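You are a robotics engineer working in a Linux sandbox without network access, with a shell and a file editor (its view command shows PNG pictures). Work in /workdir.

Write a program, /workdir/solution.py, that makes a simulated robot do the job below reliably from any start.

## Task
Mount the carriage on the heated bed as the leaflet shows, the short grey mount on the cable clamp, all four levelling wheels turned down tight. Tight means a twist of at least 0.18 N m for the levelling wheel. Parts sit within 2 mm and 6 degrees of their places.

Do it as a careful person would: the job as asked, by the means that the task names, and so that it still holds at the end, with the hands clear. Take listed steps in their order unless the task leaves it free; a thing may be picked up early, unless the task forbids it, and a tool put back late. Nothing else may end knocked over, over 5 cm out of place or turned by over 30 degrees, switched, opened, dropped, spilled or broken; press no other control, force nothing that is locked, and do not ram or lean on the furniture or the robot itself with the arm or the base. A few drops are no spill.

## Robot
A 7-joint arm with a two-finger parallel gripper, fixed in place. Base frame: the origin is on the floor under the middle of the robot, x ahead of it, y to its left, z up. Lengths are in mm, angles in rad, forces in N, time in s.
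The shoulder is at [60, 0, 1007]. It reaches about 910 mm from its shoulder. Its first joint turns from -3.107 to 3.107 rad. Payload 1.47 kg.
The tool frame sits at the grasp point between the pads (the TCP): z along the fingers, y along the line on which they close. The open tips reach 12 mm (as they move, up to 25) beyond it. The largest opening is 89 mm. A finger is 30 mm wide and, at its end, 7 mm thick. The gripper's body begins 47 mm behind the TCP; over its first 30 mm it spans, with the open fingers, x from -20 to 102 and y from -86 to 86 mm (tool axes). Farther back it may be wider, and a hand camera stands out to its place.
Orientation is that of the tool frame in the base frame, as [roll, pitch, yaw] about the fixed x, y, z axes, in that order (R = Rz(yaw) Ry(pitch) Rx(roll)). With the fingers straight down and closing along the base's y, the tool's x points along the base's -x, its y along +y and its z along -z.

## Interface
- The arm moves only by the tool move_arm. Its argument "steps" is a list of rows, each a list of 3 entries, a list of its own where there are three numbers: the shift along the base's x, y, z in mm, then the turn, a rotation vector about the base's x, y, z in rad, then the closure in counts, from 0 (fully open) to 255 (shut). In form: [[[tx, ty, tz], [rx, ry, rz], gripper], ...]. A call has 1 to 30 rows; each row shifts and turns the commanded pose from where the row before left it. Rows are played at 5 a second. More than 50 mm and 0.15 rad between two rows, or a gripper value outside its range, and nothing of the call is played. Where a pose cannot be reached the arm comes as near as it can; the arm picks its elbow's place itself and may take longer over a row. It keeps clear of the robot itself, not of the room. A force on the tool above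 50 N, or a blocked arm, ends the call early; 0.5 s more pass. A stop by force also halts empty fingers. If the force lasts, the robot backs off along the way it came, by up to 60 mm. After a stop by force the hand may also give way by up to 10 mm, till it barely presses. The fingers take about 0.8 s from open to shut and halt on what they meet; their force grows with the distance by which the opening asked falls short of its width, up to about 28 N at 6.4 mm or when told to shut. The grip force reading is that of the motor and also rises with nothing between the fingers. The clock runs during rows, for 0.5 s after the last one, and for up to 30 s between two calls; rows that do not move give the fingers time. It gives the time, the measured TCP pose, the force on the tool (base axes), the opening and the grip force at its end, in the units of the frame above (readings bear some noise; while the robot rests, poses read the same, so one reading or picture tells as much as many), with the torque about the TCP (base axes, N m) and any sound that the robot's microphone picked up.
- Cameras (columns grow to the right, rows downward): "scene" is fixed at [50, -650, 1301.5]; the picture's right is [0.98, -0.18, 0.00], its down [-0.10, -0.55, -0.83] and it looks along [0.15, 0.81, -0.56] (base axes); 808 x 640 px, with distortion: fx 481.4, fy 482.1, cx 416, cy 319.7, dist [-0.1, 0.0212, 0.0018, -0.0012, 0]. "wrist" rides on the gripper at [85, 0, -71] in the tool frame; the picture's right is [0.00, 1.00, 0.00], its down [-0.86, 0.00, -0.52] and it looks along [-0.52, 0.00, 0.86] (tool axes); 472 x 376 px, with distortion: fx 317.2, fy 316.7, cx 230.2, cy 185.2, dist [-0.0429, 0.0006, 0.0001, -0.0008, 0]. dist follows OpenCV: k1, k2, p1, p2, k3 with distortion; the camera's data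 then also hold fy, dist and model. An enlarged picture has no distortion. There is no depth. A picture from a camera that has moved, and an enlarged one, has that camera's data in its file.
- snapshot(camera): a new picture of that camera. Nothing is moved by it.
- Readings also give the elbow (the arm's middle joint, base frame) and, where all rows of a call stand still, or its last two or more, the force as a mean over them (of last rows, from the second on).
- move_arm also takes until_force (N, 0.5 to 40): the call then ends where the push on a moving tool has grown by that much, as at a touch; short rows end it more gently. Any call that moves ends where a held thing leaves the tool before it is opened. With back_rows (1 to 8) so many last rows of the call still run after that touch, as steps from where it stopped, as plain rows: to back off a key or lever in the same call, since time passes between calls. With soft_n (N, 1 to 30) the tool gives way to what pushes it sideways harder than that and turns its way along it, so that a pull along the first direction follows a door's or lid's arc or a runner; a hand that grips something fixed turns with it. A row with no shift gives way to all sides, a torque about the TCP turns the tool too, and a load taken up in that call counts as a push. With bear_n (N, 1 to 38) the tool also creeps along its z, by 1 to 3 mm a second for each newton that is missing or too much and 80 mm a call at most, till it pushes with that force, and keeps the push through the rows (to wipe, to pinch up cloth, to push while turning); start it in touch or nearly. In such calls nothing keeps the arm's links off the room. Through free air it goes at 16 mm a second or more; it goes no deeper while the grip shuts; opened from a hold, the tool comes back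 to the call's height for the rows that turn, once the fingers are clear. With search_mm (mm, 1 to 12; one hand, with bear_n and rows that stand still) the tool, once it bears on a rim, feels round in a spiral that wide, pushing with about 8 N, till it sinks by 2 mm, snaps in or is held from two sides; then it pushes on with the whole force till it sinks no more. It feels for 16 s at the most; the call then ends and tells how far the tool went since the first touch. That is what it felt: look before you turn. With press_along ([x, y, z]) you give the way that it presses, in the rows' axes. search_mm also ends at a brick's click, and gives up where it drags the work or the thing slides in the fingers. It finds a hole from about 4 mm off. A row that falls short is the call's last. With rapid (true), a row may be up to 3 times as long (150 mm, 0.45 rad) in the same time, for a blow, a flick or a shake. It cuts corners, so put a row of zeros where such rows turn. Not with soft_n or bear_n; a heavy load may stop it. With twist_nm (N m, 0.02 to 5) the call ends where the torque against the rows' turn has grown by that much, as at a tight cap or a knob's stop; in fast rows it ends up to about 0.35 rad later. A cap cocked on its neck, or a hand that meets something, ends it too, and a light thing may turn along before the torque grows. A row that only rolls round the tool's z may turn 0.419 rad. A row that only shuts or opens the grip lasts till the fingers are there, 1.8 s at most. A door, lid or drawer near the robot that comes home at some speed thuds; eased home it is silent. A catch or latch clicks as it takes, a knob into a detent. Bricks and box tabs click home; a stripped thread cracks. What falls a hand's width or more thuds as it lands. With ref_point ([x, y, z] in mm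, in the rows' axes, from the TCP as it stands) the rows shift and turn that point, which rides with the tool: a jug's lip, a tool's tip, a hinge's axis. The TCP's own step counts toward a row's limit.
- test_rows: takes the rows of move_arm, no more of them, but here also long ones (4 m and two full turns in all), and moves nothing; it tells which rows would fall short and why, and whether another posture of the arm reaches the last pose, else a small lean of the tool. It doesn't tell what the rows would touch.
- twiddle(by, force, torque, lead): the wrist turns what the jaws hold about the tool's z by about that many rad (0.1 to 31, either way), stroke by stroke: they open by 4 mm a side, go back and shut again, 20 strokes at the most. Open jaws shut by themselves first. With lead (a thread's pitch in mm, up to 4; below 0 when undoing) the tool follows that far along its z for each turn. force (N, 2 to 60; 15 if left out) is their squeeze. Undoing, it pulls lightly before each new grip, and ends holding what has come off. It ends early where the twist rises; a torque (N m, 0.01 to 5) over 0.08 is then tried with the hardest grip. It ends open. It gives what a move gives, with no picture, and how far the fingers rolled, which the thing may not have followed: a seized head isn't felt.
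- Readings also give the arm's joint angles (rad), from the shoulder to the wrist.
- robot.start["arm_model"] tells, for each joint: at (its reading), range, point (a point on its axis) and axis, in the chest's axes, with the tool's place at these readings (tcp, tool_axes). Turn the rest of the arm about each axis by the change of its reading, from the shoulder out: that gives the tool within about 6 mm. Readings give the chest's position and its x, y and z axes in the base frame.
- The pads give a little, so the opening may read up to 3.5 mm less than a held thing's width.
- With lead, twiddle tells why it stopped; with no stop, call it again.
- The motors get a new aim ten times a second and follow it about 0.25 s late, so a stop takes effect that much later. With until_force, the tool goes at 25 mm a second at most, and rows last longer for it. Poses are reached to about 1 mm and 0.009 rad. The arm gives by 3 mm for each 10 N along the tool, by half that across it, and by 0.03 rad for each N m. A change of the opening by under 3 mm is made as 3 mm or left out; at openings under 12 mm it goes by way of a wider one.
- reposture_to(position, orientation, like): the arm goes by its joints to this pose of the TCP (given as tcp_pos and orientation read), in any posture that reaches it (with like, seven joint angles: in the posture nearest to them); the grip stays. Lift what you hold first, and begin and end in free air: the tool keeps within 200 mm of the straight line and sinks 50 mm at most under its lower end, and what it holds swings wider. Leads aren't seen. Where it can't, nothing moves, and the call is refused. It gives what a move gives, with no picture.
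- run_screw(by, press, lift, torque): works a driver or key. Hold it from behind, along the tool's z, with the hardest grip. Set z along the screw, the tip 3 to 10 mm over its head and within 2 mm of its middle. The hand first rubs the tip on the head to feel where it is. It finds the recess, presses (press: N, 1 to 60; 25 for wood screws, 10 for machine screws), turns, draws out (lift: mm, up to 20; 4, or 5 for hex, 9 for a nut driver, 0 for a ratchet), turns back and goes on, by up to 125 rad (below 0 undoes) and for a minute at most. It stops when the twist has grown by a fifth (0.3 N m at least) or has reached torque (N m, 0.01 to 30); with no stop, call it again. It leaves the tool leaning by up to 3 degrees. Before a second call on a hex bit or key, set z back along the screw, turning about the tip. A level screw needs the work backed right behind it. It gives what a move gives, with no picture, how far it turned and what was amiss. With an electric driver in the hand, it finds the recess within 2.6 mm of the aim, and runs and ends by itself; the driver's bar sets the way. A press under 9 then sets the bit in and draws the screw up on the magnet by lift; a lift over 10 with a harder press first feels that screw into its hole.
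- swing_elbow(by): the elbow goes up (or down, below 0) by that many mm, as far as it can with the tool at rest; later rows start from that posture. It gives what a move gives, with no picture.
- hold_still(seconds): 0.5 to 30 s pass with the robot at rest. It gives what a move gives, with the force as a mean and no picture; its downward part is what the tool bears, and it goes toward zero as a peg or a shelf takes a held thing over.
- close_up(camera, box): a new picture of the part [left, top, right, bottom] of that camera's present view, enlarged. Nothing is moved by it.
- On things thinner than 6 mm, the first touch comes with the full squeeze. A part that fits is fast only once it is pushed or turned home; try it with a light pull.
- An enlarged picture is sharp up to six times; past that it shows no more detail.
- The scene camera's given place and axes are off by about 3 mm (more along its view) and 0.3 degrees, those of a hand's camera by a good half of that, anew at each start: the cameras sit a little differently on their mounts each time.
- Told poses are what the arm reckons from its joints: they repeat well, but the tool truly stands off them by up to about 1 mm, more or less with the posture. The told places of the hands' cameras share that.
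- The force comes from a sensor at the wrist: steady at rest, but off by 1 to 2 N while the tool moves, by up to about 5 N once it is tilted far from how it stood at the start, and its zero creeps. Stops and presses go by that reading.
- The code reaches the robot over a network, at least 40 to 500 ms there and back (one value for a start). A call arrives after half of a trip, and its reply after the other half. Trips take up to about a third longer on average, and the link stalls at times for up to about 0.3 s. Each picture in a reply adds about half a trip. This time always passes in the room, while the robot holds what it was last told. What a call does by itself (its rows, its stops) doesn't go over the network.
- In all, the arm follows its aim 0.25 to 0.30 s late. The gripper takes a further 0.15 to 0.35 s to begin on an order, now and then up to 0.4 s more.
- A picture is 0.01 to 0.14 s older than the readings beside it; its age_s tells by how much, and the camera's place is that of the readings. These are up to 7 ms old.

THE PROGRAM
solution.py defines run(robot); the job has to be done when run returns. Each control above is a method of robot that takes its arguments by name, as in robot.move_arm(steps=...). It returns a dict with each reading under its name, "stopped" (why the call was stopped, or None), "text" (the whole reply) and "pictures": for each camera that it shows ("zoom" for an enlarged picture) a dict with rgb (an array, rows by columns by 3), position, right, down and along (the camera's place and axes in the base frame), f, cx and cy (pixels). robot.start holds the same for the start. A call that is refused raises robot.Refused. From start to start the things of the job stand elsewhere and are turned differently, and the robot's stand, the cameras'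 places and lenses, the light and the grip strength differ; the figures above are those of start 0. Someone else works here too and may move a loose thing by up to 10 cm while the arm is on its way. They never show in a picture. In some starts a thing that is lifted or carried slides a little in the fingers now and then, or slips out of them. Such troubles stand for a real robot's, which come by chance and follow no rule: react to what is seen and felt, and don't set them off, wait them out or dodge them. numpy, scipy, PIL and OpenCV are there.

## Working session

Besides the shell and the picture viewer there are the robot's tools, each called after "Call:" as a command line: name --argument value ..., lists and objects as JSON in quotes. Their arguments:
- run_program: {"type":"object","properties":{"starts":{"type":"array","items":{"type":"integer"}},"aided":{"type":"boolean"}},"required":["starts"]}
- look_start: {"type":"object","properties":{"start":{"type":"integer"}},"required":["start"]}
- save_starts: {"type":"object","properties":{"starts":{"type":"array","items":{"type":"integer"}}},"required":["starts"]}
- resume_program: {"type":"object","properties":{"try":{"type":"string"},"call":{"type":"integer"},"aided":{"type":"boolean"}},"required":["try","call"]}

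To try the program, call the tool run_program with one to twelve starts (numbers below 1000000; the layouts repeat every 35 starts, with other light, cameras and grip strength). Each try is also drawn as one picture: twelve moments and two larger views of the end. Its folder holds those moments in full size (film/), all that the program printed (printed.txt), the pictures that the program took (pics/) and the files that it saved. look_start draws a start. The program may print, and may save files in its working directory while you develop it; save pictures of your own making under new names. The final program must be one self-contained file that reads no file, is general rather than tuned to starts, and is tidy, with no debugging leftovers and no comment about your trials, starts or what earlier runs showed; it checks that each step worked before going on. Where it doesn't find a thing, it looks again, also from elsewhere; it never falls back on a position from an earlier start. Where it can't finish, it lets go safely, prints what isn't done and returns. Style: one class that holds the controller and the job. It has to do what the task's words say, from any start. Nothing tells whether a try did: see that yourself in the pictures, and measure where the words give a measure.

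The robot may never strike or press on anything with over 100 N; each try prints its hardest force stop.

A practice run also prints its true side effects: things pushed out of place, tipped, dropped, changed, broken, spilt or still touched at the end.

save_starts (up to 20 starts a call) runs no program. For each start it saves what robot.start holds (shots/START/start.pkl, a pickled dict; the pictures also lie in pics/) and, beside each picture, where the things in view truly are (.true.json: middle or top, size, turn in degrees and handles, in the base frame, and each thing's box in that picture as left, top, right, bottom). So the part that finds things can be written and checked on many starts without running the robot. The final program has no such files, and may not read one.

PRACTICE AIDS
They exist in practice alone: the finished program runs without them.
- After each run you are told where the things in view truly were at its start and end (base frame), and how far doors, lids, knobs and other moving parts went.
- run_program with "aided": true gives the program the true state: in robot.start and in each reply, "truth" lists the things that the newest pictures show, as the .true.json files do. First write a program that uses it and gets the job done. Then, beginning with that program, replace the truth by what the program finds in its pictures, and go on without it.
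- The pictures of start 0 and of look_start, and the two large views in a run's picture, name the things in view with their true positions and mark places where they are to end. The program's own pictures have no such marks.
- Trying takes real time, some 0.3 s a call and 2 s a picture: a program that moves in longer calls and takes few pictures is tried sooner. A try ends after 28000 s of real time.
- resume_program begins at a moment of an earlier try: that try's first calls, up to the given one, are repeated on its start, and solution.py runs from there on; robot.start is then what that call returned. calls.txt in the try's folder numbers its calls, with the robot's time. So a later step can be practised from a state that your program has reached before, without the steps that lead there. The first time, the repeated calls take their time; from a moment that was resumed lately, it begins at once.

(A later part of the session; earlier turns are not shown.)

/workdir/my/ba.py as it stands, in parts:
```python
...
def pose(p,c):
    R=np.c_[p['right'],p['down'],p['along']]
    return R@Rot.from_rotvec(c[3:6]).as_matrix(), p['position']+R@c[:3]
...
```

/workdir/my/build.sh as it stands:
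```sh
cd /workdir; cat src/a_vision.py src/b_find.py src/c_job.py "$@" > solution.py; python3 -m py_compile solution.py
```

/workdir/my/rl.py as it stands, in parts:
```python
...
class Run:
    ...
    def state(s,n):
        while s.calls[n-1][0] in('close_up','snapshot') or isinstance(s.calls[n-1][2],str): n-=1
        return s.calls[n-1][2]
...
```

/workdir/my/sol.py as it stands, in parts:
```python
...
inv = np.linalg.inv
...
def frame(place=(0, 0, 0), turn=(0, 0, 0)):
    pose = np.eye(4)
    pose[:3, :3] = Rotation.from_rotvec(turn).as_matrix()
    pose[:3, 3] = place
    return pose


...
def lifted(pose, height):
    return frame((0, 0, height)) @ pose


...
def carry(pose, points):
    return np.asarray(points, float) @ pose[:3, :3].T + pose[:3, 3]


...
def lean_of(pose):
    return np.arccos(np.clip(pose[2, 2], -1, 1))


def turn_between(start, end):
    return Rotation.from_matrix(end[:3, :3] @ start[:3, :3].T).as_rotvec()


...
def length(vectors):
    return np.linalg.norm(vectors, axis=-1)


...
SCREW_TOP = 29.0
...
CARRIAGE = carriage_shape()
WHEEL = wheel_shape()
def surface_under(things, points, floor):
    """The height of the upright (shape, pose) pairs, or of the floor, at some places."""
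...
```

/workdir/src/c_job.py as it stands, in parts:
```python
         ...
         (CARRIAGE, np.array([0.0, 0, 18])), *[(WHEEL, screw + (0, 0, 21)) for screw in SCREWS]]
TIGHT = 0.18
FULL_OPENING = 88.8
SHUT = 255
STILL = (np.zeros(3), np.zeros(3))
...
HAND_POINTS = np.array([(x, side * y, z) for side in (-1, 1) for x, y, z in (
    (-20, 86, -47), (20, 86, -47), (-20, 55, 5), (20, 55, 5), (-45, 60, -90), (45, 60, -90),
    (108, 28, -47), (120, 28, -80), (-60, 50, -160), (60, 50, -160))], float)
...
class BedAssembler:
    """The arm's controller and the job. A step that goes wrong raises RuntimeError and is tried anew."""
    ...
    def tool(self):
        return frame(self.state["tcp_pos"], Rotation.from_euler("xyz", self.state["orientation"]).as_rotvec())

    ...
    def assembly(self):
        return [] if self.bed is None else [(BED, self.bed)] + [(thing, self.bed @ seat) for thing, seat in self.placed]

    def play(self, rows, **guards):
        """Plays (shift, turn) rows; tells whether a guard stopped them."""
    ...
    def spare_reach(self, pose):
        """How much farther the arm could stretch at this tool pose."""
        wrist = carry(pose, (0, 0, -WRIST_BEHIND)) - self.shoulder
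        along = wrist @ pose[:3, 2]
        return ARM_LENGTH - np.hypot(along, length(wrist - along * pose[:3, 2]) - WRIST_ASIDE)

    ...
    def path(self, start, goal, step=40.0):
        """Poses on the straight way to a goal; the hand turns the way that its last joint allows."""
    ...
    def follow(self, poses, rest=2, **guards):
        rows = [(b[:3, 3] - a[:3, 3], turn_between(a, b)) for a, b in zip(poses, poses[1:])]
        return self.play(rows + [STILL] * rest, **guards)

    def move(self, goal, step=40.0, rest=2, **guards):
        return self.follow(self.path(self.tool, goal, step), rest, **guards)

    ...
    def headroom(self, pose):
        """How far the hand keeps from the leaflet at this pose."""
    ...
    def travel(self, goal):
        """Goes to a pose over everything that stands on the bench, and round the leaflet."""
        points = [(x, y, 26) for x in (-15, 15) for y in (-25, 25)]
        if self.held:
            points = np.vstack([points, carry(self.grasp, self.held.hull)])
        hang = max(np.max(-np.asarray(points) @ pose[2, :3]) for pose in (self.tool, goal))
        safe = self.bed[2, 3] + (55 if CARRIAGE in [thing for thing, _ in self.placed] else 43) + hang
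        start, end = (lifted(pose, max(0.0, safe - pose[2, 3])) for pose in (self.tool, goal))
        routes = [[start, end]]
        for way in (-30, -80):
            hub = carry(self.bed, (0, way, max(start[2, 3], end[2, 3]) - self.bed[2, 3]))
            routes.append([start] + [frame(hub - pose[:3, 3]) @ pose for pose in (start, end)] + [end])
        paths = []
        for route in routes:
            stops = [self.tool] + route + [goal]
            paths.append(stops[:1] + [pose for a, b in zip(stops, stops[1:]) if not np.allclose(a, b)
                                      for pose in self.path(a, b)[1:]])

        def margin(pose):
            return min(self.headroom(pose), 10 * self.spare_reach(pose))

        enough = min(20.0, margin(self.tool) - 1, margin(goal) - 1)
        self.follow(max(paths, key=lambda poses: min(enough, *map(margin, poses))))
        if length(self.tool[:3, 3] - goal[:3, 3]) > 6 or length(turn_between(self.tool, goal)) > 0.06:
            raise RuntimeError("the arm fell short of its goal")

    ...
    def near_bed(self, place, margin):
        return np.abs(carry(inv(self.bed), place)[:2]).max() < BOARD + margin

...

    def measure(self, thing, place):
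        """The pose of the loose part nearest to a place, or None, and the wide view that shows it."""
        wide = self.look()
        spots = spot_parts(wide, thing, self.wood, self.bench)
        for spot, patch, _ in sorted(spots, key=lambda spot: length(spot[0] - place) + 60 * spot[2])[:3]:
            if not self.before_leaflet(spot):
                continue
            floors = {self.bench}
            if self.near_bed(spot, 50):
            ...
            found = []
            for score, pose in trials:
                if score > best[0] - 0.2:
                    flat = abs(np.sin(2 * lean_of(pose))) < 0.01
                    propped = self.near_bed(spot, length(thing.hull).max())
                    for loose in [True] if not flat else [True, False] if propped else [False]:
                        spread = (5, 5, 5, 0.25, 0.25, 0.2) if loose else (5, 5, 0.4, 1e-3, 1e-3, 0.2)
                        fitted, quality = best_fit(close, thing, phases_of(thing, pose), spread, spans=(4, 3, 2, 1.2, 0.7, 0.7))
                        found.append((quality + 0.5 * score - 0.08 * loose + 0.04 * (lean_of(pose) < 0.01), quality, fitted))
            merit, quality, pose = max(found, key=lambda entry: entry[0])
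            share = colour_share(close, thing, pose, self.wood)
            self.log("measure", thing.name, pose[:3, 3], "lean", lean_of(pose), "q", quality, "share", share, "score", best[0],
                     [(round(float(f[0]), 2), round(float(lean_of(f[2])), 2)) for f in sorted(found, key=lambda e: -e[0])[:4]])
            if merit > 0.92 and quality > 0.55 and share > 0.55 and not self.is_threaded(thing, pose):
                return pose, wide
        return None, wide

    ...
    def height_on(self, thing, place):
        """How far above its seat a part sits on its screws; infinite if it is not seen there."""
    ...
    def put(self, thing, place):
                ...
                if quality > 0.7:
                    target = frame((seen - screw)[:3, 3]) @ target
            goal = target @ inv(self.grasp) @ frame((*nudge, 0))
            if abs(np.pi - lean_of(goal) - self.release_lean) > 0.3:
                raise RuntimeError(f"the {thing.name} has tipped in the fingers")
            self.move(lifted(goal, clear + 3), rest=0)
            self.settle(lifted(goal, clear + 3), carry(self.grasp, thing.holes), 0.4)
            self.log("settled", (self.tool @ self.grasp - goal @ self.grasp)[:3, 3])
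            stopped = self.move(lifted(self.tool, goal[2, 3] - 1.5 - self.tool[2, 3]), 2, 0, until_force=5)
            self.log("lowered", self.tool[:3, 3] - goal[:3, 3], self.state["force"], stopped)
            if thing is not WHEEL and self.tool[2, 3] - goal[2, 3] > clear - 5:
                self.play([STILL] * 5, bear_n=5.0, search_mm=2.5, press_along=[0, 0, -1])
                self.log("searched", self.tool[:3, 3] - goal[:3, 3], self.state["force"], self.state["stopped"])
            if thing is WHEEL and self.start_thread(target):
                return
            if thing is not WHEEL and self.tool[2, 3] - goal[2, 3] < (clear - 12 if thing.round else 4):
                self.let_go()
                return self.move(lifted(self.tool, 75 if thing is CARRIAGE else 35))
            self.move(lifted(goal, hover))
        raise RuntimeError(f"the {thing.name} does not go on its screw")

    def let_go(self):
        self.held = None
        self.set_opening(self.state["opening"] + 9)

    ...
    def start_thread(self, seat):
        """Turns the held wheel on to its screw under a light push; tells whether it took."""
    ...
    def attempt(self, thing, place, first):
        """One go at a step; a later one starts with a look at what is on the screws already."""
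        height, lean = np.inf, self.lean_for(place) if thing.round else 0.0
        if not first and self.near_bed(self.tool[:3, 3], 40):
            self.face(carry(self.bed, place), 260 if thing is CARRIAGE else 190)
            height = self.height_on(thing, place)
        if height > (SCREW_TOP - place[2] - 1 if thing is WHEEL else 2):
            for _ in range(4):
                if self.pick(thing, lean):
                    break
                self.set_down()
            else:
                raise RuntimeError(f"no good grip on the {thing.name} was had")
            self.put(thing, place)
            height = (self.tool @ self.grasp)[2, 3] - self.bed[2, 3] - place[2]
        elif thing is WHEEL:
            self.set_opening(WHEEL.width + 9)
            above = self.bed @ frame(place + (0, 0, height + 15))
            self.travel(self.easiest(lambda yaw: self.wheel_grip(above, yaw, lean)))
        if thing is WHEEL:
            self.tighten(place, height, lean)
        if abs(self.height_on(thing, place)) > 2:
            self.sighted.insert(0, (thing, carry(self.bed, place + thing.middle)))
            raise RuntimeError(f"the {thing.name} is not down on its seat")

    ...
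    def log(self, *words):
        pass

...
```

```bash
cd /workdir; cp -r src my/src_v2; python3 - <<'EOF'
import re
p='src/c_job.py'; s=open(p).read()
def rep(a,b):
    global s
    assert s.count(a)==1,(s.count(a),a)
    s=s.replace(a,b)
rep('''        if height > (SCREW_TOP - place[2] - 1 if thing is WHEEL else 2):''','''        if height > (SCREW_TOP - place[2] - 1 if thing is WHEEL else SEATED):''')
rep('''        if abs(self.height_on(thing, place)) > 2:''','''        if abs(self.height_on(thing, place)) > SEATED:''')
rep('''TIGHT = 0.18
''','''TIGHT = 0.18
SEATED = 3.8            # the greatest height, as one picture measures it, of a part that is down on its seat
''')
rep('''            stopped = self.move(lifted(self.tool, goal[2, 3] - 1.5 - self.tool[2, 3]), 2, 0, until_force=5)
            self.log("lowered", self.tool[:3, 3] - goal[:3, 3], self.state["force"], stopped)
            if thing is not WHEEL and self.tool[2, 3] - goal[2, 3] > clear - 5:
                self.play([STILL] * 5, bear_n=5.0, search_mm=2.5, press_along=[0, 0, -1])
                self.log("searched", self.tool[:3, 3] - goal[:3, 3], self.state["force"], self.state["stopped"])
            if thing is WHEEL and self.start_thread(target):
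                return
            if thing is not WHEEL and self.tool[2, 3] - goal[2, 3] < (clear - 12 if thing.round else 4):
                self.let_go()
                return self.move(lifted(self.tool, 75 if thing is CARRIAGE else 35))
            self.move(lifted(goal, hover))
        raise RuntimeError(f"the {thing.name} does not go on its screw")
''','''            self.lower(goal)
            if thing is WHEEL and self.start_thread(target):
                return
            if thing is not WHEEL and self.slide_home(goal, clear):
                self.let_go()
                return self.move(lifted(self.tool, 75 if thing is CARRIAGE else 35))
            self.move(lifted(goal, hover))
        raise RuntimeError(f"the {thing.name} does not go on its screw")

    def lower(self, goal):
        """Goes straight down to the height of a goal, or until the held part meets something."""
        stopped = self.move(lifted(self.tool, goal[2, 3] - 1.5 - self.tool[2, 3]), 2, 0, until_force=5)
        self.log("lowered", self.tool[:3, 3] - goal[:3, 3], self.state["force"], stopped)

    def slide_home(self, goal, clear):
        """Helps a part that has caught on its way down the screws; tells whether it may be let go."""
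        enough = clear - 12 if self.held.round else 2.5
        if self.tool[2, 3] - goal[2, 3] > enough:
            self.lower(goal)
        if self.tool[2, 3] - goal[2, 3] > clear - 4:
            self.play([STILL] * 5, bear_n=5.0, search_mm=2.5, press_along=[0, 0, -1])
            self.log("searched", self.tool[:3, 3] - goal[:3, 3], self.state["force"], self.state["stopped"])
        return self.tool[2, 3] - goal[2, 3] < enough
''')
rep('''                                      for pose in self.path(a, b)[1:]])''','''                                      for pose in self.path(a, b, 25.0 if self.held else 40.0)[1:]])''')
open(p,'w').write(s)
EOF
grep -h "lowered\|searched" runs/015*/printed.txt | awk '{print}' | head -90
```

```text
  65.5 #53 lowered [ 0.31  0.07 -0.14] [0.0, -0.1, 2.3] False
  93.5 #75 lowered [-0.06  0.05 -0.7 ] [-0.1, -0.2, 1.2] False
 145.5 #112 lowered [ 0.32  0.28 -0.37] [-1.4, -1.3, 3.8] False
 173.0 #134 lowered [-0.19 -0.13 -0.24] [-1.7, -0.6, 3.3] False
 283.6 #224 lowered [-0.43  0.74 -0.48] [0.1, -0.3, 0.0] False
 313.0 #247 lowered [-0.16  0.34 -0.45] [-0.4, -0.4, -1.7] False
 352.9 #272 lowered [-0.22 -0.1   4.99] [0.1, -0.3, 0.5] True
 527.2 #364 lowered [0.35 0.14 5.44] [-0.3, -0.4, 0.7] True
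 661.6 #431 lowered [-0.03  0.26  5.48] [0.0, -0.6, 0.7] True
 804.8 #506 lowered [ 0.37 -0.3   4.99] [1.2, 0.0, 0.3] True
  63.7 #56 lowered [0.14 0.14 0.16] [-0.6, 0.7, 2.6] False
  85.7 #77 lowered [ 0.06  0.05 24.08] [-0.2, 0.0, -0.1] True
  93.9 #78 searched [-2.54 -0.35 -0.42] [-0.7, 1.0, 1.1] stopped in row 5: it sank and bears again, or is held from two sides; the commanded pose is now the measured one
 148.6 #121 lowered [ 0.35 -0.03 26.96] [0.1, 0.0, -0.2] True
 159.2 #122 searched [ 1.05  2.17 -0.14] [-0.6, -0.4, 1.1] stopped in row 5: it sank and bears again, or is held from two sides; the commanded pose is now the measured one
 187.9 #146 lowered [-0.27 -0.05 -0.07] [-1.8, -0.6, 3.5] False
 214.0 #167 lowered [-0.03  0.36 -0.34] [-0.2, 0.0, 0.4] False
 274.7 #212 lowered [-0.1   0.55 -0.49] [-0.6, -0.1, -0.3] False
 304.1 #234 lowered [-0.14 -0.27  4.94] [-0.4, -0.1, 0.2] True
 436.7 #304 lowered [-0.48 -0.32  6.  ] [-0.5, 0.3, 0.0] True
 581.5 #386 lowered [ 0.59 -0.34  5.25] [-0.3, -0.1, 0.3] True
 720.1 #462 lowered [-0.14  0.22  4.81] [-0.8, -0.3, 0.4] True
  78.4 #62 lowered [ 0.51  0.06 -0.38] [-1.6, -0.6, 4.1] False
 120.2 #92 lowered [-0.07  0.19 23.77] [-0.3, -0.4, 0.5] True
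 125.1 #93 searched [-0.17  0.49 -1.43] [0.0, -0.1, 1.5] stopped in row 5: it sank and bears again, or is held from two sides; the commanded pose is now the measured one
 151.2 #114 lowered [ 0.04  0.45 27.08] [-0.2, -0.5, 0.7] True
 156.0 #115 searched [ 0.14  0.85 -0.22] [0.1, 0.0, 1.1] stopped in row 5: it sank and bears again, or is held from two sides; the commanded pose is now the measured one
 182.9 #135 lowered [ 0.03  0.3  -0.14] [-0.1, -0.2, 0.8] True
 214.6 #157 lowered [ 0.37  0.08 -0.12] [-1.0, -0.4, 4.1] False
 255.2 #187 lowered [ 0.04  0.1  -0.76] [0.2, -0.5, 1.0] False
 286.7 #208 lowered [ 0.35 -0.39  4.91] [-0.1, -0.1, 0.5] True
 438.1 #281 lowered [-0.25  0.03  5.28] [0.1, 0.0, 0.1] True
 605.0 #362 lowered [ 0.3  -0.25  5.06] [0.1, 0.4, 0.2] True
 793.2 #458 lowered [ 0.29 -0.32  9.64] [-0.2, 0.0, 0.3] True
  93.4 #60 lowered [ 0.56 -0.12 -0.09] [-0.6, -0.7, 2.9] False
 125.0 #81 lowered [ 0.27 -0.13 -0.41] [-1.3, -1.1, 3.2] False
 156.5 #102 lowered [-0.32 -0.57 -0.69] [0.0, 0.1, 0.4] True
 189.8 #123 lowered [0.15 0.38 0.15] [-0.1, -0.1, 0.0] True
 218.3 #143 lowered [ 0.37  0.42 27.4 ] [-0.1, -0.7, 0.0] True
 223.3 #144 searched [-0.03 -0.28 -0.4 ] [0.1, -0.5, 0.2] stopped in row 5: it sank and bears again, or is held from two sides; the commanded pose is now the measured one
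 302.6 #189 lowered [ 0.26  0.2  -0.47] [-0.2, 0.5, -1.6] False
 354.8 #223 lowered [ 0.71 -0.11  5.22] [-0.2, 0.1, 0.7] True
 554.5 #320 lowered [0.02 0.34 5.2 ] [0.1, -0.2, 0.6] True
 705.2 #392 lowered [0.32 0.06 5.47] [0.3, 0.1, 0.9] True
 876.0 #474 lowered [-0.13  0.22  4.94] [0.0, -0.6, 0.7] True
  69.3 #58 lowered [ 0.2  -0.01  0.15] [-1.1, -0.5, 3.3] False
  94.2 #79 lowered [-0.12  0.13 -0.05] [-0.7, -0.4, 2.2] False
 156.7 #129 lowered [ 0.31  0.1  27.19] [0.0, 0.1, 0.2] True
 176.2 #130 searched [-0.29  3.    0.09] [-3.3, -4.7, 5.7] None
 199.9 #151 lowered [-0.59  0.35 27.  ] [-0.2, -0.2, 0.1] True
 210.0 #152 searched [ 0.21 -3.05 -0.1 ] [0.5, 1.0, 1.1] stopped in row 5: it sank and bears again, or is held from two sides; the commanded pose is now the measured one
 264.9 #189 lowered [ 0.16  0.13 27.23] [0.2, 0.9, 0.4] True
 269.1 #190 searched [-0.14  0.13 -0.17] [-0.2, 0.4, 0.9] stopped in row 5: it sank and bears again, or is held from two sides; the commanded pose is now the measured one
 322.4 #233 lowered [ 0.57  0.37 10.29] [-0.6, 0.2, -1.8] True
 326.1 #234 searched [ 0.37  0.27 -0.41] [0.3, 0.6, -1.2] stopped in row 5: it sank and bears again, or is held from two sides; the commanded pose is now the measured one
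 357.1 #257 lowered [-0.16  0.16  5.13] [0.1, 1.0, 0.6] True
 493.4 #337 lowered [0.5  0.3  5.04] [-0.1, 0.5, 0.5] True
 623.0 #406 lowered [-0.39  0.13  5.46] [-0.3, 0.0, 0.7] True
 783.4 #497 lowered [-0.13  0.04  4.87] [0.5, 1.2, 0.8] True
  76.1 #54 lowered [ 0.74  0.21 -0.09] [-0.8, -0.7, 2.8] False
 139.2 #97 lowered [0.16 0.87 0.61] [-0.3, -0.1, 4.0] False
 318.4 #211 lowered [ 0.    0.19 -0.45] [0.3, 0.4, 1.2] False
 375.8 #248 lowered [-0.17  0.48 26.87] [-0.3, -0.3, 0.0] True
 395.9 #249 searched [-2.27 -0.02 -0.63] [0.0, -1.9, 5.5] None
 429.5 #272 lowered [ 0.39  0.27 -0.03] [-0.2, 0.0, 0.4] True
 459.9 #292 lowered [ 0.1  -0.63  0.35] [-0.6, -1.4, 3.5] False
 533.5 #335 lowered [ 0.04  0.03 -0.26] [0.5, 0.0, -1.9] True
 565.5 #356 lowered [-0.03  0.24  5.26] [0.4, 0.0, 0.4] True
 721.7 #432 lowered [-0.2   0.16  5.05] [0.3, 0.0, 0.5] True
 866.9 #501 lowered [-0.03  0.31  5.5 ] [0.0, -0.2, 0.6] True
1039.0 #584 lowered [ 0.12 -0.01  5.26] [-0.2, 0.0, 0.8] True
```

```bash
cd /workdir; python3 - <<'EOF'
p='src/c_job.py'; s=open(p).read()
def rep(a,b):
    global s
    assert s.count(a)==1,(s.count(a),a)
    s=s.replace(a,b)
rep('''    def lower(self, goal):''','''    def lower(self, goal, force):''')
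rep('''goal[2, 3] - 1.5 - self.tool[2, 3]), 2, 0, until_force=5)''','''goal[2, 3] - 1.5 - self.tool[2, 3]), 2, 0, until_force=force)''')
rep('''            self.lower(goal)
            if thing is WHEEL and''','''            self.lower(goal, 5)
            if thing is WHEEL and''')
rep('''            self.lower(goal)
        if self.tool''','''            self.lower(goal, 9)
        if self.tool''')
rep('''                        found.append((quality + 0.5 * score - 0.08 * loose + 0.04 * (lean_of(pose) < 0.01), quality, fitted))
''','''                        bonus = 0.04 * (lean_of(pose) < 0.01) - 0.08 * loose - self.sunk(thing, fitted)
                        found.append((quality + 0.5 * score + bonus, quality, fitted))
''')
rep('''    def measure(self, thing, place):''','''    def sunk(self, thing, pose):
        """The share of a part that would lie inside the bench or the bed at this pose."""
        points = carry(pose, thing.points)
        return np.mean(points[:, 2] < surface_under(self.assembly[:1], points, self.bench) - 3)

    def measure(self, thing, place):''')
open(p,'w').write(s)
EOF
cat > src/drop.py <<'EOF'


# practice only: lets go of each part once on its way, to try the recovery
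_travel = BedAssembler.travel
_follow = BedAssembler.follow
def _dtravel(self, goal):
    if not hasattr(self, 'rng'):
        self.rng = np.random.default_rng(int(abs(sum(self.robot.start['tcp_pos'])) * 10) + SEED); self.dropped = set(); self.arm = False
    n = len(self.placed)
    self.arm = bool(self.held) and n not in self.dropped and n in DROPS and self.near_bed(goal[:3, 3], 30)
    try:
        _travel(self, goal)
    finally:
        self.arm = False
def _dfollow(self, poses, rest=2, **guards):
    if not getattr(self, 'arm', False):
        return _follow(self, poses, rest, **guards)
    self.arm = False
    self.dropped.add(len(self.placed))
    lo = next(i for i, p in enumerate(poses) if p[2, 3] > poses[0][2, 3] + 35)
    k = int(self.rng.integers(lo, len(poses) - 1))
    tilt = self.rng.uniform(*TILT) if self.held is not CARRIAGE else 0.0
    width = self.held_width
    wide = int(np.clip(round((FULL_OPENING - width - 8) / 0.35), 0, 255))
    def rows(ps, c): return [[list(map(float, b[:3, 3] - a[:3, 3])), list(map(float, turn_between(a, b))), c] for a, b in zip(ps, ps[1:])]
    still = lambda c, n: [[[0., 0, 0], [0., 0, 0], c]] * n
    if tilt:
        _follow(self, poses[:k + 1])
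        home = lifted(self.tool, 25)
        self.move(home)
        out = np.cross((0, 0, 1), home[:3, 3] * (1, 1, 0)); out /= length(out)
        goals = [home @ frame(turn=(0, sg * tilt, 0)) for sg in (1, -1)]
        goals = [lifted(g, max(0, self.bed[2, 3] + 55 - carry(g, HAND_POINTS)[:, 2].min())) for g in goals]
        g = max(goals, key=lambda g: min(self.spare_reach(g), self.headroom(g), 30) - 0.1 * g[2, 3])
        if min(self.spare_reach(g), self.headroom(g)) > 10:
            self.move(lifted(home, g[2, 3] - home[2, 3]))
            self.follow([self.tool @ frame(turn=inv(self.tool)[:3, :3] @ turn_between(self.tool, g) * a) for a in np.linspace(0, 1, 14)])
        self.log('DROP', self.held.name, (self.tool @ self.grasp)[:3, 3], 'lean', lean_of(self.tool @ self.grasp))
        self.state = self.robot.move_arm(steps=still(wide, 5))
        up = frame(self.tool[:3, 3] - home[:3, 3]) @ home
        self.state = self.robot.move_arm(steps=rows([self.tool @ frame(turn=inv(self.tool)[:3, :3] @ turn_between(self.tool, up) * a) for a in np.linspace(0, 1, 14)], wide) + still(255, 3))
    else:
        k = max(1, k - 2)
        if k > 25:
            _follow(self, poses[:k - 20 + 1], 0); poses = poses[k - 20:]; k = 20
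        self.state = self.robot.move_arm(steps=rows(poses[:k + 1], 255) + rows(poses[k:k + 4], wide) + still(wide, 2))
        self.log('DROP', self.held.name, (self.tool @ self.grasp)[:3, 3], 'bed frame', carry(inv(self.bed), (self.tool @ self.grasp)[:3, 3]))
        self.state = self.robot.move_arm(steps=still(255, 3))
    raise RuntimeError('practice drop')
BedAssembler.travel = _dtravel
BedAssembler.follow = _dfollow
SEED = 0
DROPS = range(10)
TILT = (0, 0)
EOF
sh my/build.sh && cp solution.py my/sol.py; sh my/build.sh src/dev.py src/drop.py
```

```text
(no output)
```

Call:
run_program --starts '[0,2,3,4]'

```text
start 0: the program ran to its end; ended at 312 s after 205 calls; force stops 0; side effects: none; picture: runs/016_start0/film.png
truly, at the start (base frame, mm): cable clamp middle [548.0, 9.0, 746.0], turned 180.0 degrees; short bed mount middle [439.0, 259.0, 747.0], turned 131.0 degrees; tall bed mount middle [353.0, 275.0, 749.0], turned 141.0 degrees; tall bed mount middle [502.0, 66.0, 749.0], turned -23.0 degrees; tall bed mount middle [427.0, 136.0, 749.0], turned 39.0 degrees; bed carriage middle [677.0, -20.0, 751.0], turned -134.0 degrees; levelling wheel middle [532.0, 417.0, 746.0], turned 62.0 degrees; levelling wheel middle [452.0, 369.0, 746.0], turned 150.0 degrees; levelling wheel middle [399.0, 227.0, 746.0], turned 135.0 degrees; levelling wheel middle [566.0, 496.0, 746.0], turned 126.0 degrees
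truly, at the end (base frame, mm): cable clamp middle [722.0, 148.0, 746.0], turned -76.0 degrees; short bed mount middle [439.0, 259.0, 747.0], turned 131.0 degrees; tall bed mount middle [353.0, 275.0, 749.0], turned 141.0 degrees; tall bed mount middle [502.0, 66.0, 749.0], turned -23.0 degrees; tall bed mount middle [427.0, 136.0, 749.0], turned 39.0 degrees; bed carriage middle [677.0, -20.0, 751.0], turned -134.0 degrees; levelling wheel middle [532.0, 417.0, 746.0], turned 62.0 degrees; levelling wheel middle [452.0, 369.0, 746.0], turned 150.0 degrees; levelling wheel middle [399.0, 227.0, 746.0], turned 135.0 degrees; levelling wheel middle [566.0, 496.0, 746.0], turned 126.0 degrees; heated bed middle [587.0, 233.0, 766.0], turned -45.0 degrees; leaflet middle [888.0, 422.0, 873.0], turned -44.0 degrees
(1.07, 3.14), (1.03, 3.14)]
 200.5 #134 again [ 0.13 -0.32 -0.01] 0.82 headroom 173.27 j7 -1.71 spare 125.03 lean 0.0 18.0 room 20.0
Trying again: the fingers met something on their way to the cable clamp
 208.8 #140 track [-0.08 -0.05 -0.  ] -44.95 0.99
 208.8 #141 height cable clamp [-0.44  1.08  2.14] [-0. -0. -0.] 0.42 0.07
 213.2 #145 measure cable clamp [573.53 302.64 754.07] lean 0.0 q 0.8 share 0.91 score 0.89 [(1.23, 0.0), (1.15, 0.0), (1.06, 3.14), (1.03, 3.14)]
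 223.3 #148 again [ 0.08 -0.02  0.04] 0.8 headroom 173.37 j7 1.44 spare 124.95 lean 0.0 18.0 room 20.0
Trying again: the fingers met something on their way to the cable clamp
 231.2 #154 track [ 0.62 -0.43 -0.  ] -45.01 0.99
 231.2 #155 height cable clamp [-0.29  1.31 -2.06] [-0.   -0.   -0.03] 0.36 0.05
 235.6 #159 measure cable clamp [573.22 302.62 754.14] lean 0.0 q 0.83 share 0.87 score 0.84 [(1.28, 0.0), (1.19, 0.01), (0.98, 3.14), (0.97, 3.14)]
 241.5 #162 again [0.31 0.06 0.05] 0.8 headroom 173.58 j7 1.43 spare 125.18 lean 0.0 18.0 room 20.0
Trying again: the fingers met something on their way to the cable clamp
 249.6 #168 track [ 0.11  0.01 -0.  ] -44.97 0.99
 249.6 #169 height cable clamp [-0.09  1.13 -1.85] [-0.   -0.   -0.02] 0.36 0.05
 254.2 #173 measure cable clamp [573.54 302.6  754.12] lean 0.0 q 0.81 share 0.87 score 0.84 [(1.26, 0.0), (1.19, 0.01), (0.98, 3.14), (0.96, 3.14)]
 264.8 #176 again [-0.31  0.21 -0.04] 0.83 headroom 173.39 j7 -1.71 spare 124.94 lean 0.0 18.0 room 20.0
Trying again: the fingers met something on their way to the cable clamp
 273.2 #182 track [-0.64  0.7  -0.  ] -44.95 0.98
 273.2 #183 height cable clamp [ 0.43  1.01 15.24] [ 0. -0. -0.] 0.46 0.1
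 277.8 #187 measure cable clamp [573.54 302.65 754.1 ] lean 0.0 q 0.81 share 0.9 score 0.86 [(1.24, 0.0), (1.16, 0.0), (1.06, 3.14), (1.06, 3.14)]
 284.2 #190 again [-0.28  0.01 -0.01] 0.84 headroom 179.13 j7 -1.72 spare 87.46 lean 0.6 18.0 room 20.0
 289.1 #193 gripped 18.0 27.5 [-0.8, -0.3, 0.7]
 289.1 #194 in hand [13.89 -0.26 46.48] 0.87
 289.1 #194 free place [725.81 130.54 770.73] 19.76 30.0
 305.5 #202 measure cable clamp [714.9  171.12 753.09] lean 3.14 q 0.68 share 0.85 score 0.82 [(1.09, 3.14), (0.98, 0.0), (0.94, 3.14), (0.93, 0.0)]
Trying again: the cable clamp lies where the hand cannot take it
Stopped: the cable clamp could not be mounted. Not mounted: cable clamp, short mount, tall mount, tall mount, tall mount, carriage, levelling wheel, levelling wheel, levelling wheel, levelling wheel.

start 2: the program ran to its end; ended at 1316 s after 864 calls; force stops 0; side effects: none; picture: runs/016_start2/film.png
truly, at the start (base frame, mm): cable clamp middle [495.0, 108.0, 746.0], turned -100.0 degrees; short bed mount middle [382.0, 474.0, 747.0], turned -153.0 degrees; tall bed mount middle [296.0, 356.0, 749.0], turned -20.0 degrees; tall bed mount middle [416.0, 160.0, 749.0], turned -156.0 degrees; tall bed mount middle [432.0, 202.0, 749.0], turned 108.0 degrees; bed carriage middle [696.0, 158.0, 751.0], turned 57.0 degrees; levelling wheel middle [483.0, 620.0, 746.0], turned 28.0 degrees; levelling wheel middle [298.0, 277.0, 746.0], turned -126.0 degrees; levelling wheel middle [470.0, 456.0, 746.0], turned -125.0 degrees; levelling wheel middle [392.0, 538.0, 746.0], turned 110.0 degrees; stepper driver middle [111.0, 658.0, 757.0], turned -45.0 degrees; memory stick middle [149.0, 694.0, 763.0], turned -45.0 degrees; stepper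 driver middle [87.0, 682.0, 757.0], turned -45.0 degrees; relay middle [123.0, 720.0, 760.0], turned -45.0 degrees
truly, at the end (base frame, mm): cable clamp middle [522.0, 377.0, 760.0], turned -47.0 degrees; tall bed mount middle [601.0, 291.0, 763.0], turned -84.0 degrees; bed carriage middle [517.0, 304.0, 783.0], turned 133.0 degrees; levelling wheel middle [523.0, 218.0, 781.0], turned 62.0 degrees; levelling wheel middle [580.0, 267.0, 760.0], turned -55.0 degrees; levelling wheel middle [430.0, 317.0, 781.0], turned -87.0 degrees; levelling wheel middle [509.0, 391.0, 781.0], turned -34.0 degrees; heated bed middle [516.0, 304.0, 766.0], turned -47.0 degrees; leaflet middle [755.0, 496.0, 873.0], turned -43.0 degrees
n 0.12 38.0 room -3.05
Trying again: the fingers met something on their way to the levelling wheel
1194.3 #786 track [-0.27 -0.07 -0.  ] -47.16 0.84
1194.3 #787 height levelling wheel [-0.36  0.11  2.53] [0.   0.   0.16] 0.18 0.21
1198.4 #791 measure levelling wheel [579.51 267.81 753.68] lean 0.0 q 0.88 share 1.0 score 0.76 [(1.25, 0.0), (1.21, 0.01), (0.91, 0.31), (0.86, 2.86)]
1207.9 #794 again [ 0.09 -0.4   0.12] 0.65 headroom 146.89 j7 -1.88 spare 93.35 lean 0.48 38.0 room -4.11
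Trying again: the fingers met something on their way to the levelling wheel
1216.9 #802 track [-0.08  0.25  0.  ] -47.2 0.83
1216.9 #803 height levelling wheel [-0.17 -0.25 -0.94] [-0.    0.    0.03] 0.18 0.06
1220.9 #807 measure levelling wheel [579.31 267.65 753.65] lean 0.0 q 0.85 share 0.91 score 0.69 [(1.22, 0.0), (1.18, 0.01), (0.88, 3.12), (0.85, 3.14)]
1231.5 #810 again [ 0.38 -0.28  0.15] 0.9 headroom 139.36 j7 0.43 spare 140.02 lean 0.0 38.0 room -4.09
Trying again: the fingers met something on their way to the levelling wheel
1237.9 #816 track [ 0.9  -0.71  0.  ] -47.12 0.84
1237.9 #817 height levelling wheel [ 0.6  -0.64  2.06] [-0. -0. -0.] 0.32 0.26
1241.9 #821 measure levelling wheel [579.75 267.25 753.71] lean 0.0 q 0.9 share 1.0 score 0.71 [(1.27, 0.0), (1.22, 0.0), (1.2, 0.0), (1.2, 0.0)]
1252.3 #824 again [-0.2  -0.15  0.17] 0.82 headroom 153.89 j7 1.83 spare 139.8 lean 0.0 38.0 room -3.68
Trying again: the fingers met something on their way to the levelling wheel
1259.7 #831 track [-0.63 -0.23 -0.  ] -47.16 0.85
1259.7 #832 height levelling wheel [ 0.01 -0.14  0.09] [0.   0.   0.13] 0.25 0.04
1269.0 #839 measure levelling wheel [579.67 267.14 753.71] lean 0.0 q 0.87 share 1.0 score 0.69 [(1.23, 0.0), (1.18, 0.0), (1.16, 0.01), (1.16, 0.01)]
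1283.4 #843 again [-0.58  0.54  0.14] 0.78 headroom 160.29 j7 -2.68 spare 139.93 lean 0.0 38.0 room -3.9
Trying again: the fingers met something on their way to the levelling wheel
1290.8 #850 track [-0.37  0.72  0.  ] -47.11 0.79
1290.8 #851 height levelling wheel [-0.27 -0.01  0.32] [ 0.   -0.    0.24] 0.19 0.02
1295.0 #855 measure levelling wheel [579.18 267.82 753.63] lean 0.0 q 0.75 share 0.98 score 0.78 [(1.15, 0.0), (1.15, 0.03), (0.97, 3.13), (0.95, 0.08)]
1308.3 #858 again [ 0.41 -0.76  0.12] 0.68 headroom 156.7 j7 0.94 spare 188.03 lean 0.36 38.0 room -4.2
Trying again: the fingers met something on their way to the levelling wheel
Stopped: the levelling wheel could not be mounted. Not mounted: levelling wheel.

start 3: the program ran to its end; ended at 629 s after 422 calls; force stops 0; side effects: none; picture: runs/016_start3/film.png
truly, at the start (base frame, mm): cable clamp middle [504.0, 62.0, 746.0], turned 175.0 degrees; short bed mount middle [355.0, 264.0, 747.0], turned -174.0 degrees; tall bed mount middle [361.0, 324.0, 749.0], turned 27.0 degrees; tall bed mount middle [485.0, 492.0, 749.0], turned -72.0 degrees; tall bed mount middle [430.0, 397.0, 749.0], turned -142.0 degrees; bed carriage middle [696.0, 48.0, 751.0], turned 74.0 degrees; levelling wheel middle [501.0, 384.0, 746.0], turned -116.0 degrees; levelling wheel middle [277.0, 288.0, 746.0], turned 174.0 degrees; levelling wheel middle [455.0, 333.0, 746.0], turned 137.0 degrees; levelling wheel middle [450.0, 161.0, 746.0], turned 74.0 degrees; stepper driver middle [182.0, 588.0, 757.0], turned -45.0 degrees; memory stick middle [220.0, 623.0, 763.0], turned -45.0 degrees; stepper driver middle [158.0, 612.0, 757.0], turned -45.0 degrees; relay middle [194.0, 649.0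, 760.0], turned -45.0 degrees; stepper driver middle [134.0, 636.0, 757.0], turned -45.0 degrees; blue fuse middle [170.0, 672.0, 755.0], turned -45.0 degrees
truly, at the end (base frame, mm): cable clamp middle [591.0, 307.0, 760.0], turned -45.0 degrees; short bed mount middle [578.0, 320.0, 764.0], turned -86.0 degrees; tall bed mount middle [597.0, 148.0, 763.0], turned 2.0 degrees; tall bed mount middle [500.0, 244.0, 763.0], turned 163.0 degrees; tall bed mount middle [673.0, 224.0, 763.0], turned -26.0 degrees; bed carriage middle [673.0, 105.0, 767.0], turned 98.0 degrees; levelling wheel middle [501.0, 384.0, 746.0], turned -116.0 degrees; levelling wheel middle [277.0, 288.0, 746.0], turned 174.0 degrees; levelling wheel middle [455.0, 333.0, 746.0], turned 137.0 degrees; levelling wheel middle [450.0, 161.0, 746.0], turned 74.0 degrees; heated bed middle [587.0, 234.0, 766.0], turned -45.0 degrees; leaflet middle [787.0, 395.0, 873.0], turned -45.0 degrees
(0.52, 0.0), (0.51, 0.0), (0.47, 0.0), (0.45, 0.0)]
 561.8 #386 survey [(1.04, 'carri', 679, 96), (0.92, 'level', 451, 159), (0.91, 'level', 456, 332), (0.89, 'level', 501, 382), (0.87, 'level', 283, 290), (0.84, 'level', 372, 105), (0.67, 'carri', 684, 104), (0.64, 'tall ', 468, 339), (0.56, 'tall ', 413, 527), (0.51, 'carri', 788, -154), (0.39, 'tall ', 270, 384), (0.38, 'carri', 889, -60), (0.38, 'tall ', 372, 107), (0.38, 'tall ', 494, 385), (0.29, 'level', 495, 386), (0.24, 'short', 536, 191), (-0.11, 'tall ', 283, 290), (-0.12, 'tall ', 449, 160), (-0.15, 'tall ', 455, 332), (-0.15, 'short', 531, 196), (-0.28, 'short', 614, 311), (-0.3, 'short', 777, -202), (-0.32, 'tall ', 500, 383), (-0.43, 'level', 270, 385), (-0.54, 'short', 561, 165), (-0.61, 'short', 673, 141), (-0.75, 'short', 899, -47)]
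 566.2 #389 measure carriage [680.54  99.99 740.39] lean 0.0 q 0.45 share 0.75 score 0.56 [(0.67, 0.0), (0.63, 0.0), (0.59, 0.09), (0.58, 0.09)]
 580.8 #395 measure carriage [990.45  90.85 740.2 ] lean 0.0 q 0.3 share 0.91 score 0.43 [(0.55, 0.0), (0.53, 0.0), (0.52, 0.0), (0.52, 0.0)]
 594.8 #403 survey [(0.93, 'level', 455, 333), (0.93, 'level', 501, 384), (0.91, 'level', 450, 160), (0.89, 'level', 500, 384), (0.89, 'carri', 685, 94), (0.85, 'carri', 680, 116), (0.76, 'level', 462, 335), (0.76, 'carri', 818, -165), (0.65, 'carri', 761, -138), (0.63, 'short', 874, 12), (0.42, 'short', 751, -167), (0.33, 'short', 706, 177), (0.15, 'short', 487, 224), (0.13, 'tall ', 462, 334), (0.08, 'short', 534, 194), (0.08, 'short', 648, 34), (0.02, 'carri', 672, 134), (0.0, 'carri', 681, 74), (-0.01, 'tall ', 500, 382), (-0.09, 'tall ', 454, 332), (-0.13, 'short', 735, -123), (-0.16, 'short', 532, 193), (-0.21, 'tall ', 449, 160), (-0.24, 'short', 571, 133), (-0.29, 'short', 850, -17), (-0.33, 'tall ', 500, 384), (-0.49, 'short', 492, 215), (-0.5, 'short', 562, 162), (-0.59, 'short', 616, 309), (-0.75, 'short', 628, 168)]
 599.2 #406 measure carriage [680.52 100.14 740.38] lean 0.0 q 0.45 share 0.76 score 0.62 [(0.7, 0.0), (0.64, 0.0), (0.62, 0.08), (0.57, 0.1)]
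 602.2 #409 measure carriage [680.41  97.47 740.25] lean 0.0 q 0.47 share 0.74 score 0.5 [(0.66, 0.0), (0.64, 0.0), (0.58, 0.09), (0.58, 0.14)]
 623.1 #419 measure carriage [673.72  99.81 744.83] lean 0.14 q 0.37 share 0.83 score 0.78 [(0.62, 0.14), (0.59, 0.0), (0.57, 0.0), (0.53, 0.0)]
Stopped: no loose carriage was found. Not mounted: carriage, levelling wheel, levelling wheel, levelling wheel, levelling wheel.

start 4: the program ran to its end; ended at 1531 s after 803 calls; force stops 0; side effects: none; picture: runs/016_start4/film.png
truly, at the start (base frame, mm): cable clamp middle [455.0, 165.0, 746.0], turned -176.0 degrees; short bed mount middle [292.0, 507.0, 747.0], turned 113.0 degrees; tall bed mount middle [371.0, 599.0, 749.0], turned 78.0 degrees; tall bed mount middle [117.0, 482.0, 749.0], turned 107.0 degrees; tall bed mount middle [249.0, 360.0, 749.0], turned 172.0 degrees; bed carriage middle [593.0, 227.0, 751.0], turned -29.0 degrees; levelling wheel middle [336.0, 660.0, 746.0], turned 28.0 degrees; levelling wheel middle [287.0, 576.0, 746.0], turned -2.0 degrees; levelling wheel middle [206.0, 323.0, 746.0], turned 154.0 degrees; levelling wheel middle [202.0, 411.0, 746.0], turned 31.0 degrees; heated bed middle [410.0, 339.0, 766.0], turned -45.0 degrees
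truly, at the end (base frame, mm): cable clamp middle [416.0, 412.0, 760.0], turned -47.0 degrees; short bed mount middle [403.0, 426.0, 764.0], turned 109.0 degrees; tall bed mount middle [496.0, 326.0, 763.0], turned 94.0 degrees; bed carriage middle [411.0, 340.0, 783.0], turned 133.0 degrees; levelling wheel middle [403.0, 426.0, 781.0], turned -49.0 degrees; levelling wheel middle [417.0, 253.0, 781.0], turned 168.0 degrees; levelling wheel middle [386.0, 324.0, 790.0], turned -70.0 degrees; levelling wheel middle [324.0, 353.0, 781.0], turned -26.0 degrees; heated bed middle [410.0, 339.0, 766.0], turned -47.0 degrees; leaflet middle [686.0, 489.0, 873.0], turned -58.0 degrees
19, 'carri', 702, 46), (0.15, 'level', 407, 307), (0.06, 'carri', 641, -62), (0.02, 'short', 346, 313), (-0.04, 'level', 423, 326), (-0.09, 'level', 397, 348), (-0.19, 'short', 384, 249), (-0.46, 'tall ', 406, 308), (-0.52, 'short', 351, 309), (-0.54, 'short', 366, 291), (-0.57, 'short', 637, -114), (-0.59, 'short', 696, 67), (-0.63, 'short', 395, 239), (-0.71, 'short', 835, 105), (-0.97, 'tall ', 421, 325), (-1.14, 'tall ', 396, 346)]
1453.0 #766 measure levelling wheel [388.07 321.66 775.5 ] lean 0.0 q 0.49 share 0.95 score 0.68 [(0.78, 0.0), (0.73, 0.22), (0.7, 1.57), (0.69, 1.57)]
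1459.3 #769 measure levelling wheel [389.73 323.76 779.89] lean 0.33 q 0.5 share 0.99 score 0.68 [(0.76, 0.33), (0.76, 0.39), (0.75, 0.3), (0.74, 0.0)]
1465.1 #772 measure levelling wheel [390.59 321.39 776.26] lean 0.18 q 0.44 share 0.91 score 0.67 [(0.68, 0.18), (0.65, 0.0), (0.64, 1.57), (0.63, 3.14)]
1481.9 #780 survey [(0.36, 'short', 698, 117), (0.05, 'short', 354, 304), (0.05, 'level', 425, 315), (-0.06, 'level', 399, 339), (-0.1, 'short', 384, 248), (-0.13, 'short', 663, 102), (-0.14, 'carri', 669, 8), (-0.17, 'short', 312, 327), (-0.2, 'carri', 867, 166), (-0.28, 'short', 794, 166), (-0.37, 'short', 558, -34), (-0.42, 'short', 315, 324), (-0.67, 'short', 350, 309), (-0.86, 'tall ', 423, 315), (-1.13, 'tall ', 399, 338)]
1486.8 #783 measure levelling wheel [390.26 325.77 781.  ] lean 0.44 q 0.56 share 1.0 score 0.68 [(0.81, 0.44), (0.77, 0.43), (0.74, 0.24), (0.72, 2.71)]
1492.6 #786 measure levelling wheel [389.34 323.05 775.5 ] lean 0.0 q 0.39 share 0.97 score 0.62 [(0.68, 0.0), (0.64, 0.16), (0.59, 3.14), (0.59, 1.57)]
1510.5 #794 survey [(0.51, 'carri', 686, -19), (0.49, 'carri', 863, 191), (0.38, 'short', 789, 224), (0.27, 'level', 414, 331), (0.23, 'carri', 798, 213), (0.19, 'short', 353, 300), (0.13, 'level', 399, 315), (0.13, 'short', 357, 303), (0.08, 'short', 852, -49), (-0.06, 'short', 823, 7), (-0.25, 'short', 389, 241), (-0.3, 'short', 694, 120), (-0.31, 'short', 768, 193), (-0.37, 'short', 703, 121), (-0.41, 'short', 595, 19), (-0.61, 'tall ', 412, 330), (-1.05, 'tall ', 398, 316)]
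1515.0 #797 measure levelling wheel [387.67 324.09 775.5 ] lean 0.0 q 0.41 share 0.97 score 0.76 [(0.82, 0.0), (0.78, 0.21), (0.74, 0.48), (0.73, 0.49)]
1521.7 #800 measure levelling wheel [388.04 323.12 775.52] lean 0.0 q 0.43 share 0.98 score 0.66 [(0.71, 0.0), (0.7, 0.2), (0.67, 1.57), (0.65, 1.57)]
Stopped: no loose levelling wheel was found. Not mounted: levelling wheel.
```

```bash
cd /workdir; for s in 0 2 3 4; do echo "== $s"; grep -v "survey\|track\|   #\|wheel \[.*\] .* \[\|settled\|screw \[\|grasp \|in hand\|thread" runs/016_start$s/printed.txt | grep -A3 "DROP" | grep -v "^--\|practice drop\|height" | cut -c1-190; done
```

```text
== 0
  73.3 #49 DROP cable clamp [576.07 319.7  797.55] bed frame [-68.71  53.21  43.43]
  83.9 #59 measure cable clamp [569.63 306.67 767.06] lean 3.14 q 0.59 share 0.91 score 0.52 [(0.81, 3.14), (0.8, 3.14), (0.76, 0.0), (0.72, 1.57)]
== 2
  52.9 #49 DROP cable clamp [500.61 284.57 795.79] bed frame [  3.91 -24.78  42.27]
  63.3 #59 measure cable clamp [496.03 241.58 753.49] lean 0.0 q 0.77 share 0.82 score 0.84 [(1.23, 0.0), (1.18, 0.0), (1.16, 0.01), (1.1, 0.01)]
 106.8 #95 DROP short mount [416.64 450.67 796.68] bed frame [-173.87   33.57   43.16]
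 114.1 #102 measure short mount [412.35 453.43 739.61] lean 0.0 q 0.88 share 0.97 score 0.91 [(1.38, 0.0), (0.91, 1.57), (0.88, 0.36), (0.88, 1.57)]
 118.4 #105 again [ 0.37 -0.11  0.05] 0.9 headroom 122.08 j7 1.25 spare 150.35 lean 0.0 16.0 room 10.85
 154.5 #131 DROP tall mount [431.36 225.33 796.62] bed frame [  -3.97 -115.51   43.1 ]
 164.3 #141 measure tall mount [448.12 210.12 747.57] lean 1.57 q 0.91 share 0.96 score 0.53 [(1.17, 1.57), (1.17, 1.57), (0.61, 0.41), (0.61, 0.41)]
 268.0 #206 DROP tall mount [401.01 293.28 796.43] bed frame [-75.2  -87.34  42.91]
 278.1 #216 measure tall mount [370.24 213.11 739.6 ] lean 0.0 q 0.9 share 0.97 score 0.89 [(1.38, 0.0), (0.92, 1.57), (0.92, 1.57), (0.88, 0.16)]
 315.5 #246 DROP tall mount [433.98 174.13 795.63] bed frame [  31.07 -150.83   42.11]
 322.7 #253 measure tall mount [288.42 267.64 747.53] lean 1.57 q 0.35 share 0.97 score 0.64 [(0.66, 1.57), (0.63, 1.57), (0.61, 0.0), (0.58, 0.52)]
 322.7 #254 measure tall mount [286.57 197.09 747.56] lean 1.57 q 0.23 share 0.99 score 0.63 [(0.54, 1.57), (0.54, 1.57), (0.42, 0.81), (0.34, 0.45)]
 427.9 #325 DROP carriage [516.46 303.54 796.65] bed frame [ 0.87  0.83 43.13]
 462.7 #349 measure carriage [515.63 307.22 767.24] lean 0.13 q 0.78 share 0.82 score 0.6 [(1.03, 0.13), (1.03, 0.13), (0.98, 0.14), (0.91, 0.0)]
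== 3
  61.2 #49 DROP cable clamp [529.15  77.94 797.64] bed frame [  68.79 -150.67   43.42]
  74.1 #59 measure cable clamp [530.49  57.98 740.06] lean 0.0 q 0.79 share 0.81 score 0.77 [(1.21, 0.0), (0.89, 3.14), (0.79, 3.14), (0.75, 1.57)]
  79.1 #62 again [-0.03  0.47 -0.02] 0.86 headroom 281.85 j7 0.58 spare 277.04 lean 0.0 18.0 room 20.0
 141.8 #107 DROP short mount [486.32 252.81 796.92] bed frame [-85.62 -56.98  42.7 ]
 152.2 #117 measure short mount [350.11 194.46 748.24] lean 1.57 q 0.63 share 0.91 score 0.48 [(0.87, 1.57), (0.87, 1.57), (0.67, 0.32), (0.6, 0.36)]
 264.0 #196 DROP tall mount [488.16 466.79 797.62] bed frame [-235.35   95.05   43.4 ]
 271.5 #203 measure tall mount [476.98 484.91 748.27] lean 1.57 q 0.84 share 0.99 score 0.93 [(1.31, 1.57), (1.29, 1.57), (0.59, 0.51), (0.57, 0.52)]
 282.9 #207 again [ 0.18 -0.67 -0.03] 0.88 headroom 34.18 j7 2.47 spare 128.33 lean 1.0 16.0 room 8.91
 348.9 #248 DROP tall mount [537.7  190.78 796.93] bed frame [ -4.71 -65.56  42.71]
 358.7 #258 measure tall mount [509.36 209.95 754.33] lean 0.0 q 0.86 share 0.98 score 0.91 [(1.36, 0.0), (1.32, 0.0), (0.78, 0.3), (0.77, 1.72)]
 409.1 #292 DROP tall mount [591.77 280.44 797.43] bed frame [-30.29  36.34  43.21]
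 419.3 #302 measure tall mount [545.95 385.96 748.22] lean 1.57 q 0.84 share 0.97 score 0.78 [(1.2, 1.57), (1.2, 1.57), (0.74, 0.0), (0.64, 0.18)]
 490.8 #345 DROP carriage [635.29 151.63 801.49] bed frame [ 92.52 -23.42  47.27]
 502.6 #355 measure carriage [668.5  100.97 740.29] lean 0.0 q 0.37 share 0.84 score 0.75 [(0.66, 0.0), (0.59, 0.12), (0.54, 0.0), (0.53, 0.0)]
== 4
  77.0 #50 DROP cable clamp [459.53 256.48 797.23] bed frame [ 93.71 -24.16  42.71]
  90.7 #60 measure cable clamp [477.12 221.49 740.49] lean 0.0 q 0.78 share 0.79 score 0.82 [(1.21, 0.0), (1.13, 0.0), (0.96, 3.14), (0.88, 3.12)]
 185.7 #109 DROP short mount [363.58 452.49 797.91] bed frame [-112.68   47.7    43.39]
 198.3 #119 measure short mount [325.07 482.85 740.61] lean 0.0 q 0.82 share 0.97 score 0.94 [(1.32, 0.0), (1.19, 0.0), (1.18, 0.0), (0.73, 1.57)]
 247.4 #148 DROP tall mount [282.85 376.29 797.23] bed frame [-116.39  -63.5    42.71]
 259.6 #158 measure tall mount [248.94 359.87 740.61] lean 0.0 q 0.87 share 0.97 score 0.85 [(1.34, 0.0), (0.76, 1.57), (0.76, 1.57), (0.72, 0.36)]
 317.1 #190 DROP tall mount [399.88 391.25 797.51] bed frame [-43.96  29.21  42.99]
 330.1 #200 measure tall mount [389.44 432.94 758.52] lean 1.57 q 0.71 share 0.74 score 0.78 [(0.98, 1.57), (0.88, 1.5), (0.79, 0.51), (0.78, 0.51)]
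 524.6 #299 DROP tall mount [344.54 447.06 796.95] bed frame [-121.63   30.84   42.43]
 538.6 #309 measure tall mount [301.94 478.89 740.62] lean 0.0 q 0.89 share 0.97 score 0.88 [(1.37, 0.0), (0.78, 1.57), (0.78, 1.57), (0.73, 0.36)]
 641.3 #362 DROP carriage [494.46 115.13 801.18] bed frame [ 217.25 -100.96   46.66]
 651.0 #369 measure carriage [504.25  94.74 740.16] lean 0.0 q 0.77 share 0.75 score 0.53 [(1.07, 0.0), (1.06, 0.0), (0.82, 0.0), (0.58, 0.0)]
 657.4 #372 again [-0.39 -0.3  -0.26] 0.79 headroom 194.42 j7 -0.8 spare 270.55 lean 0.0 82.0 room 20.0
```

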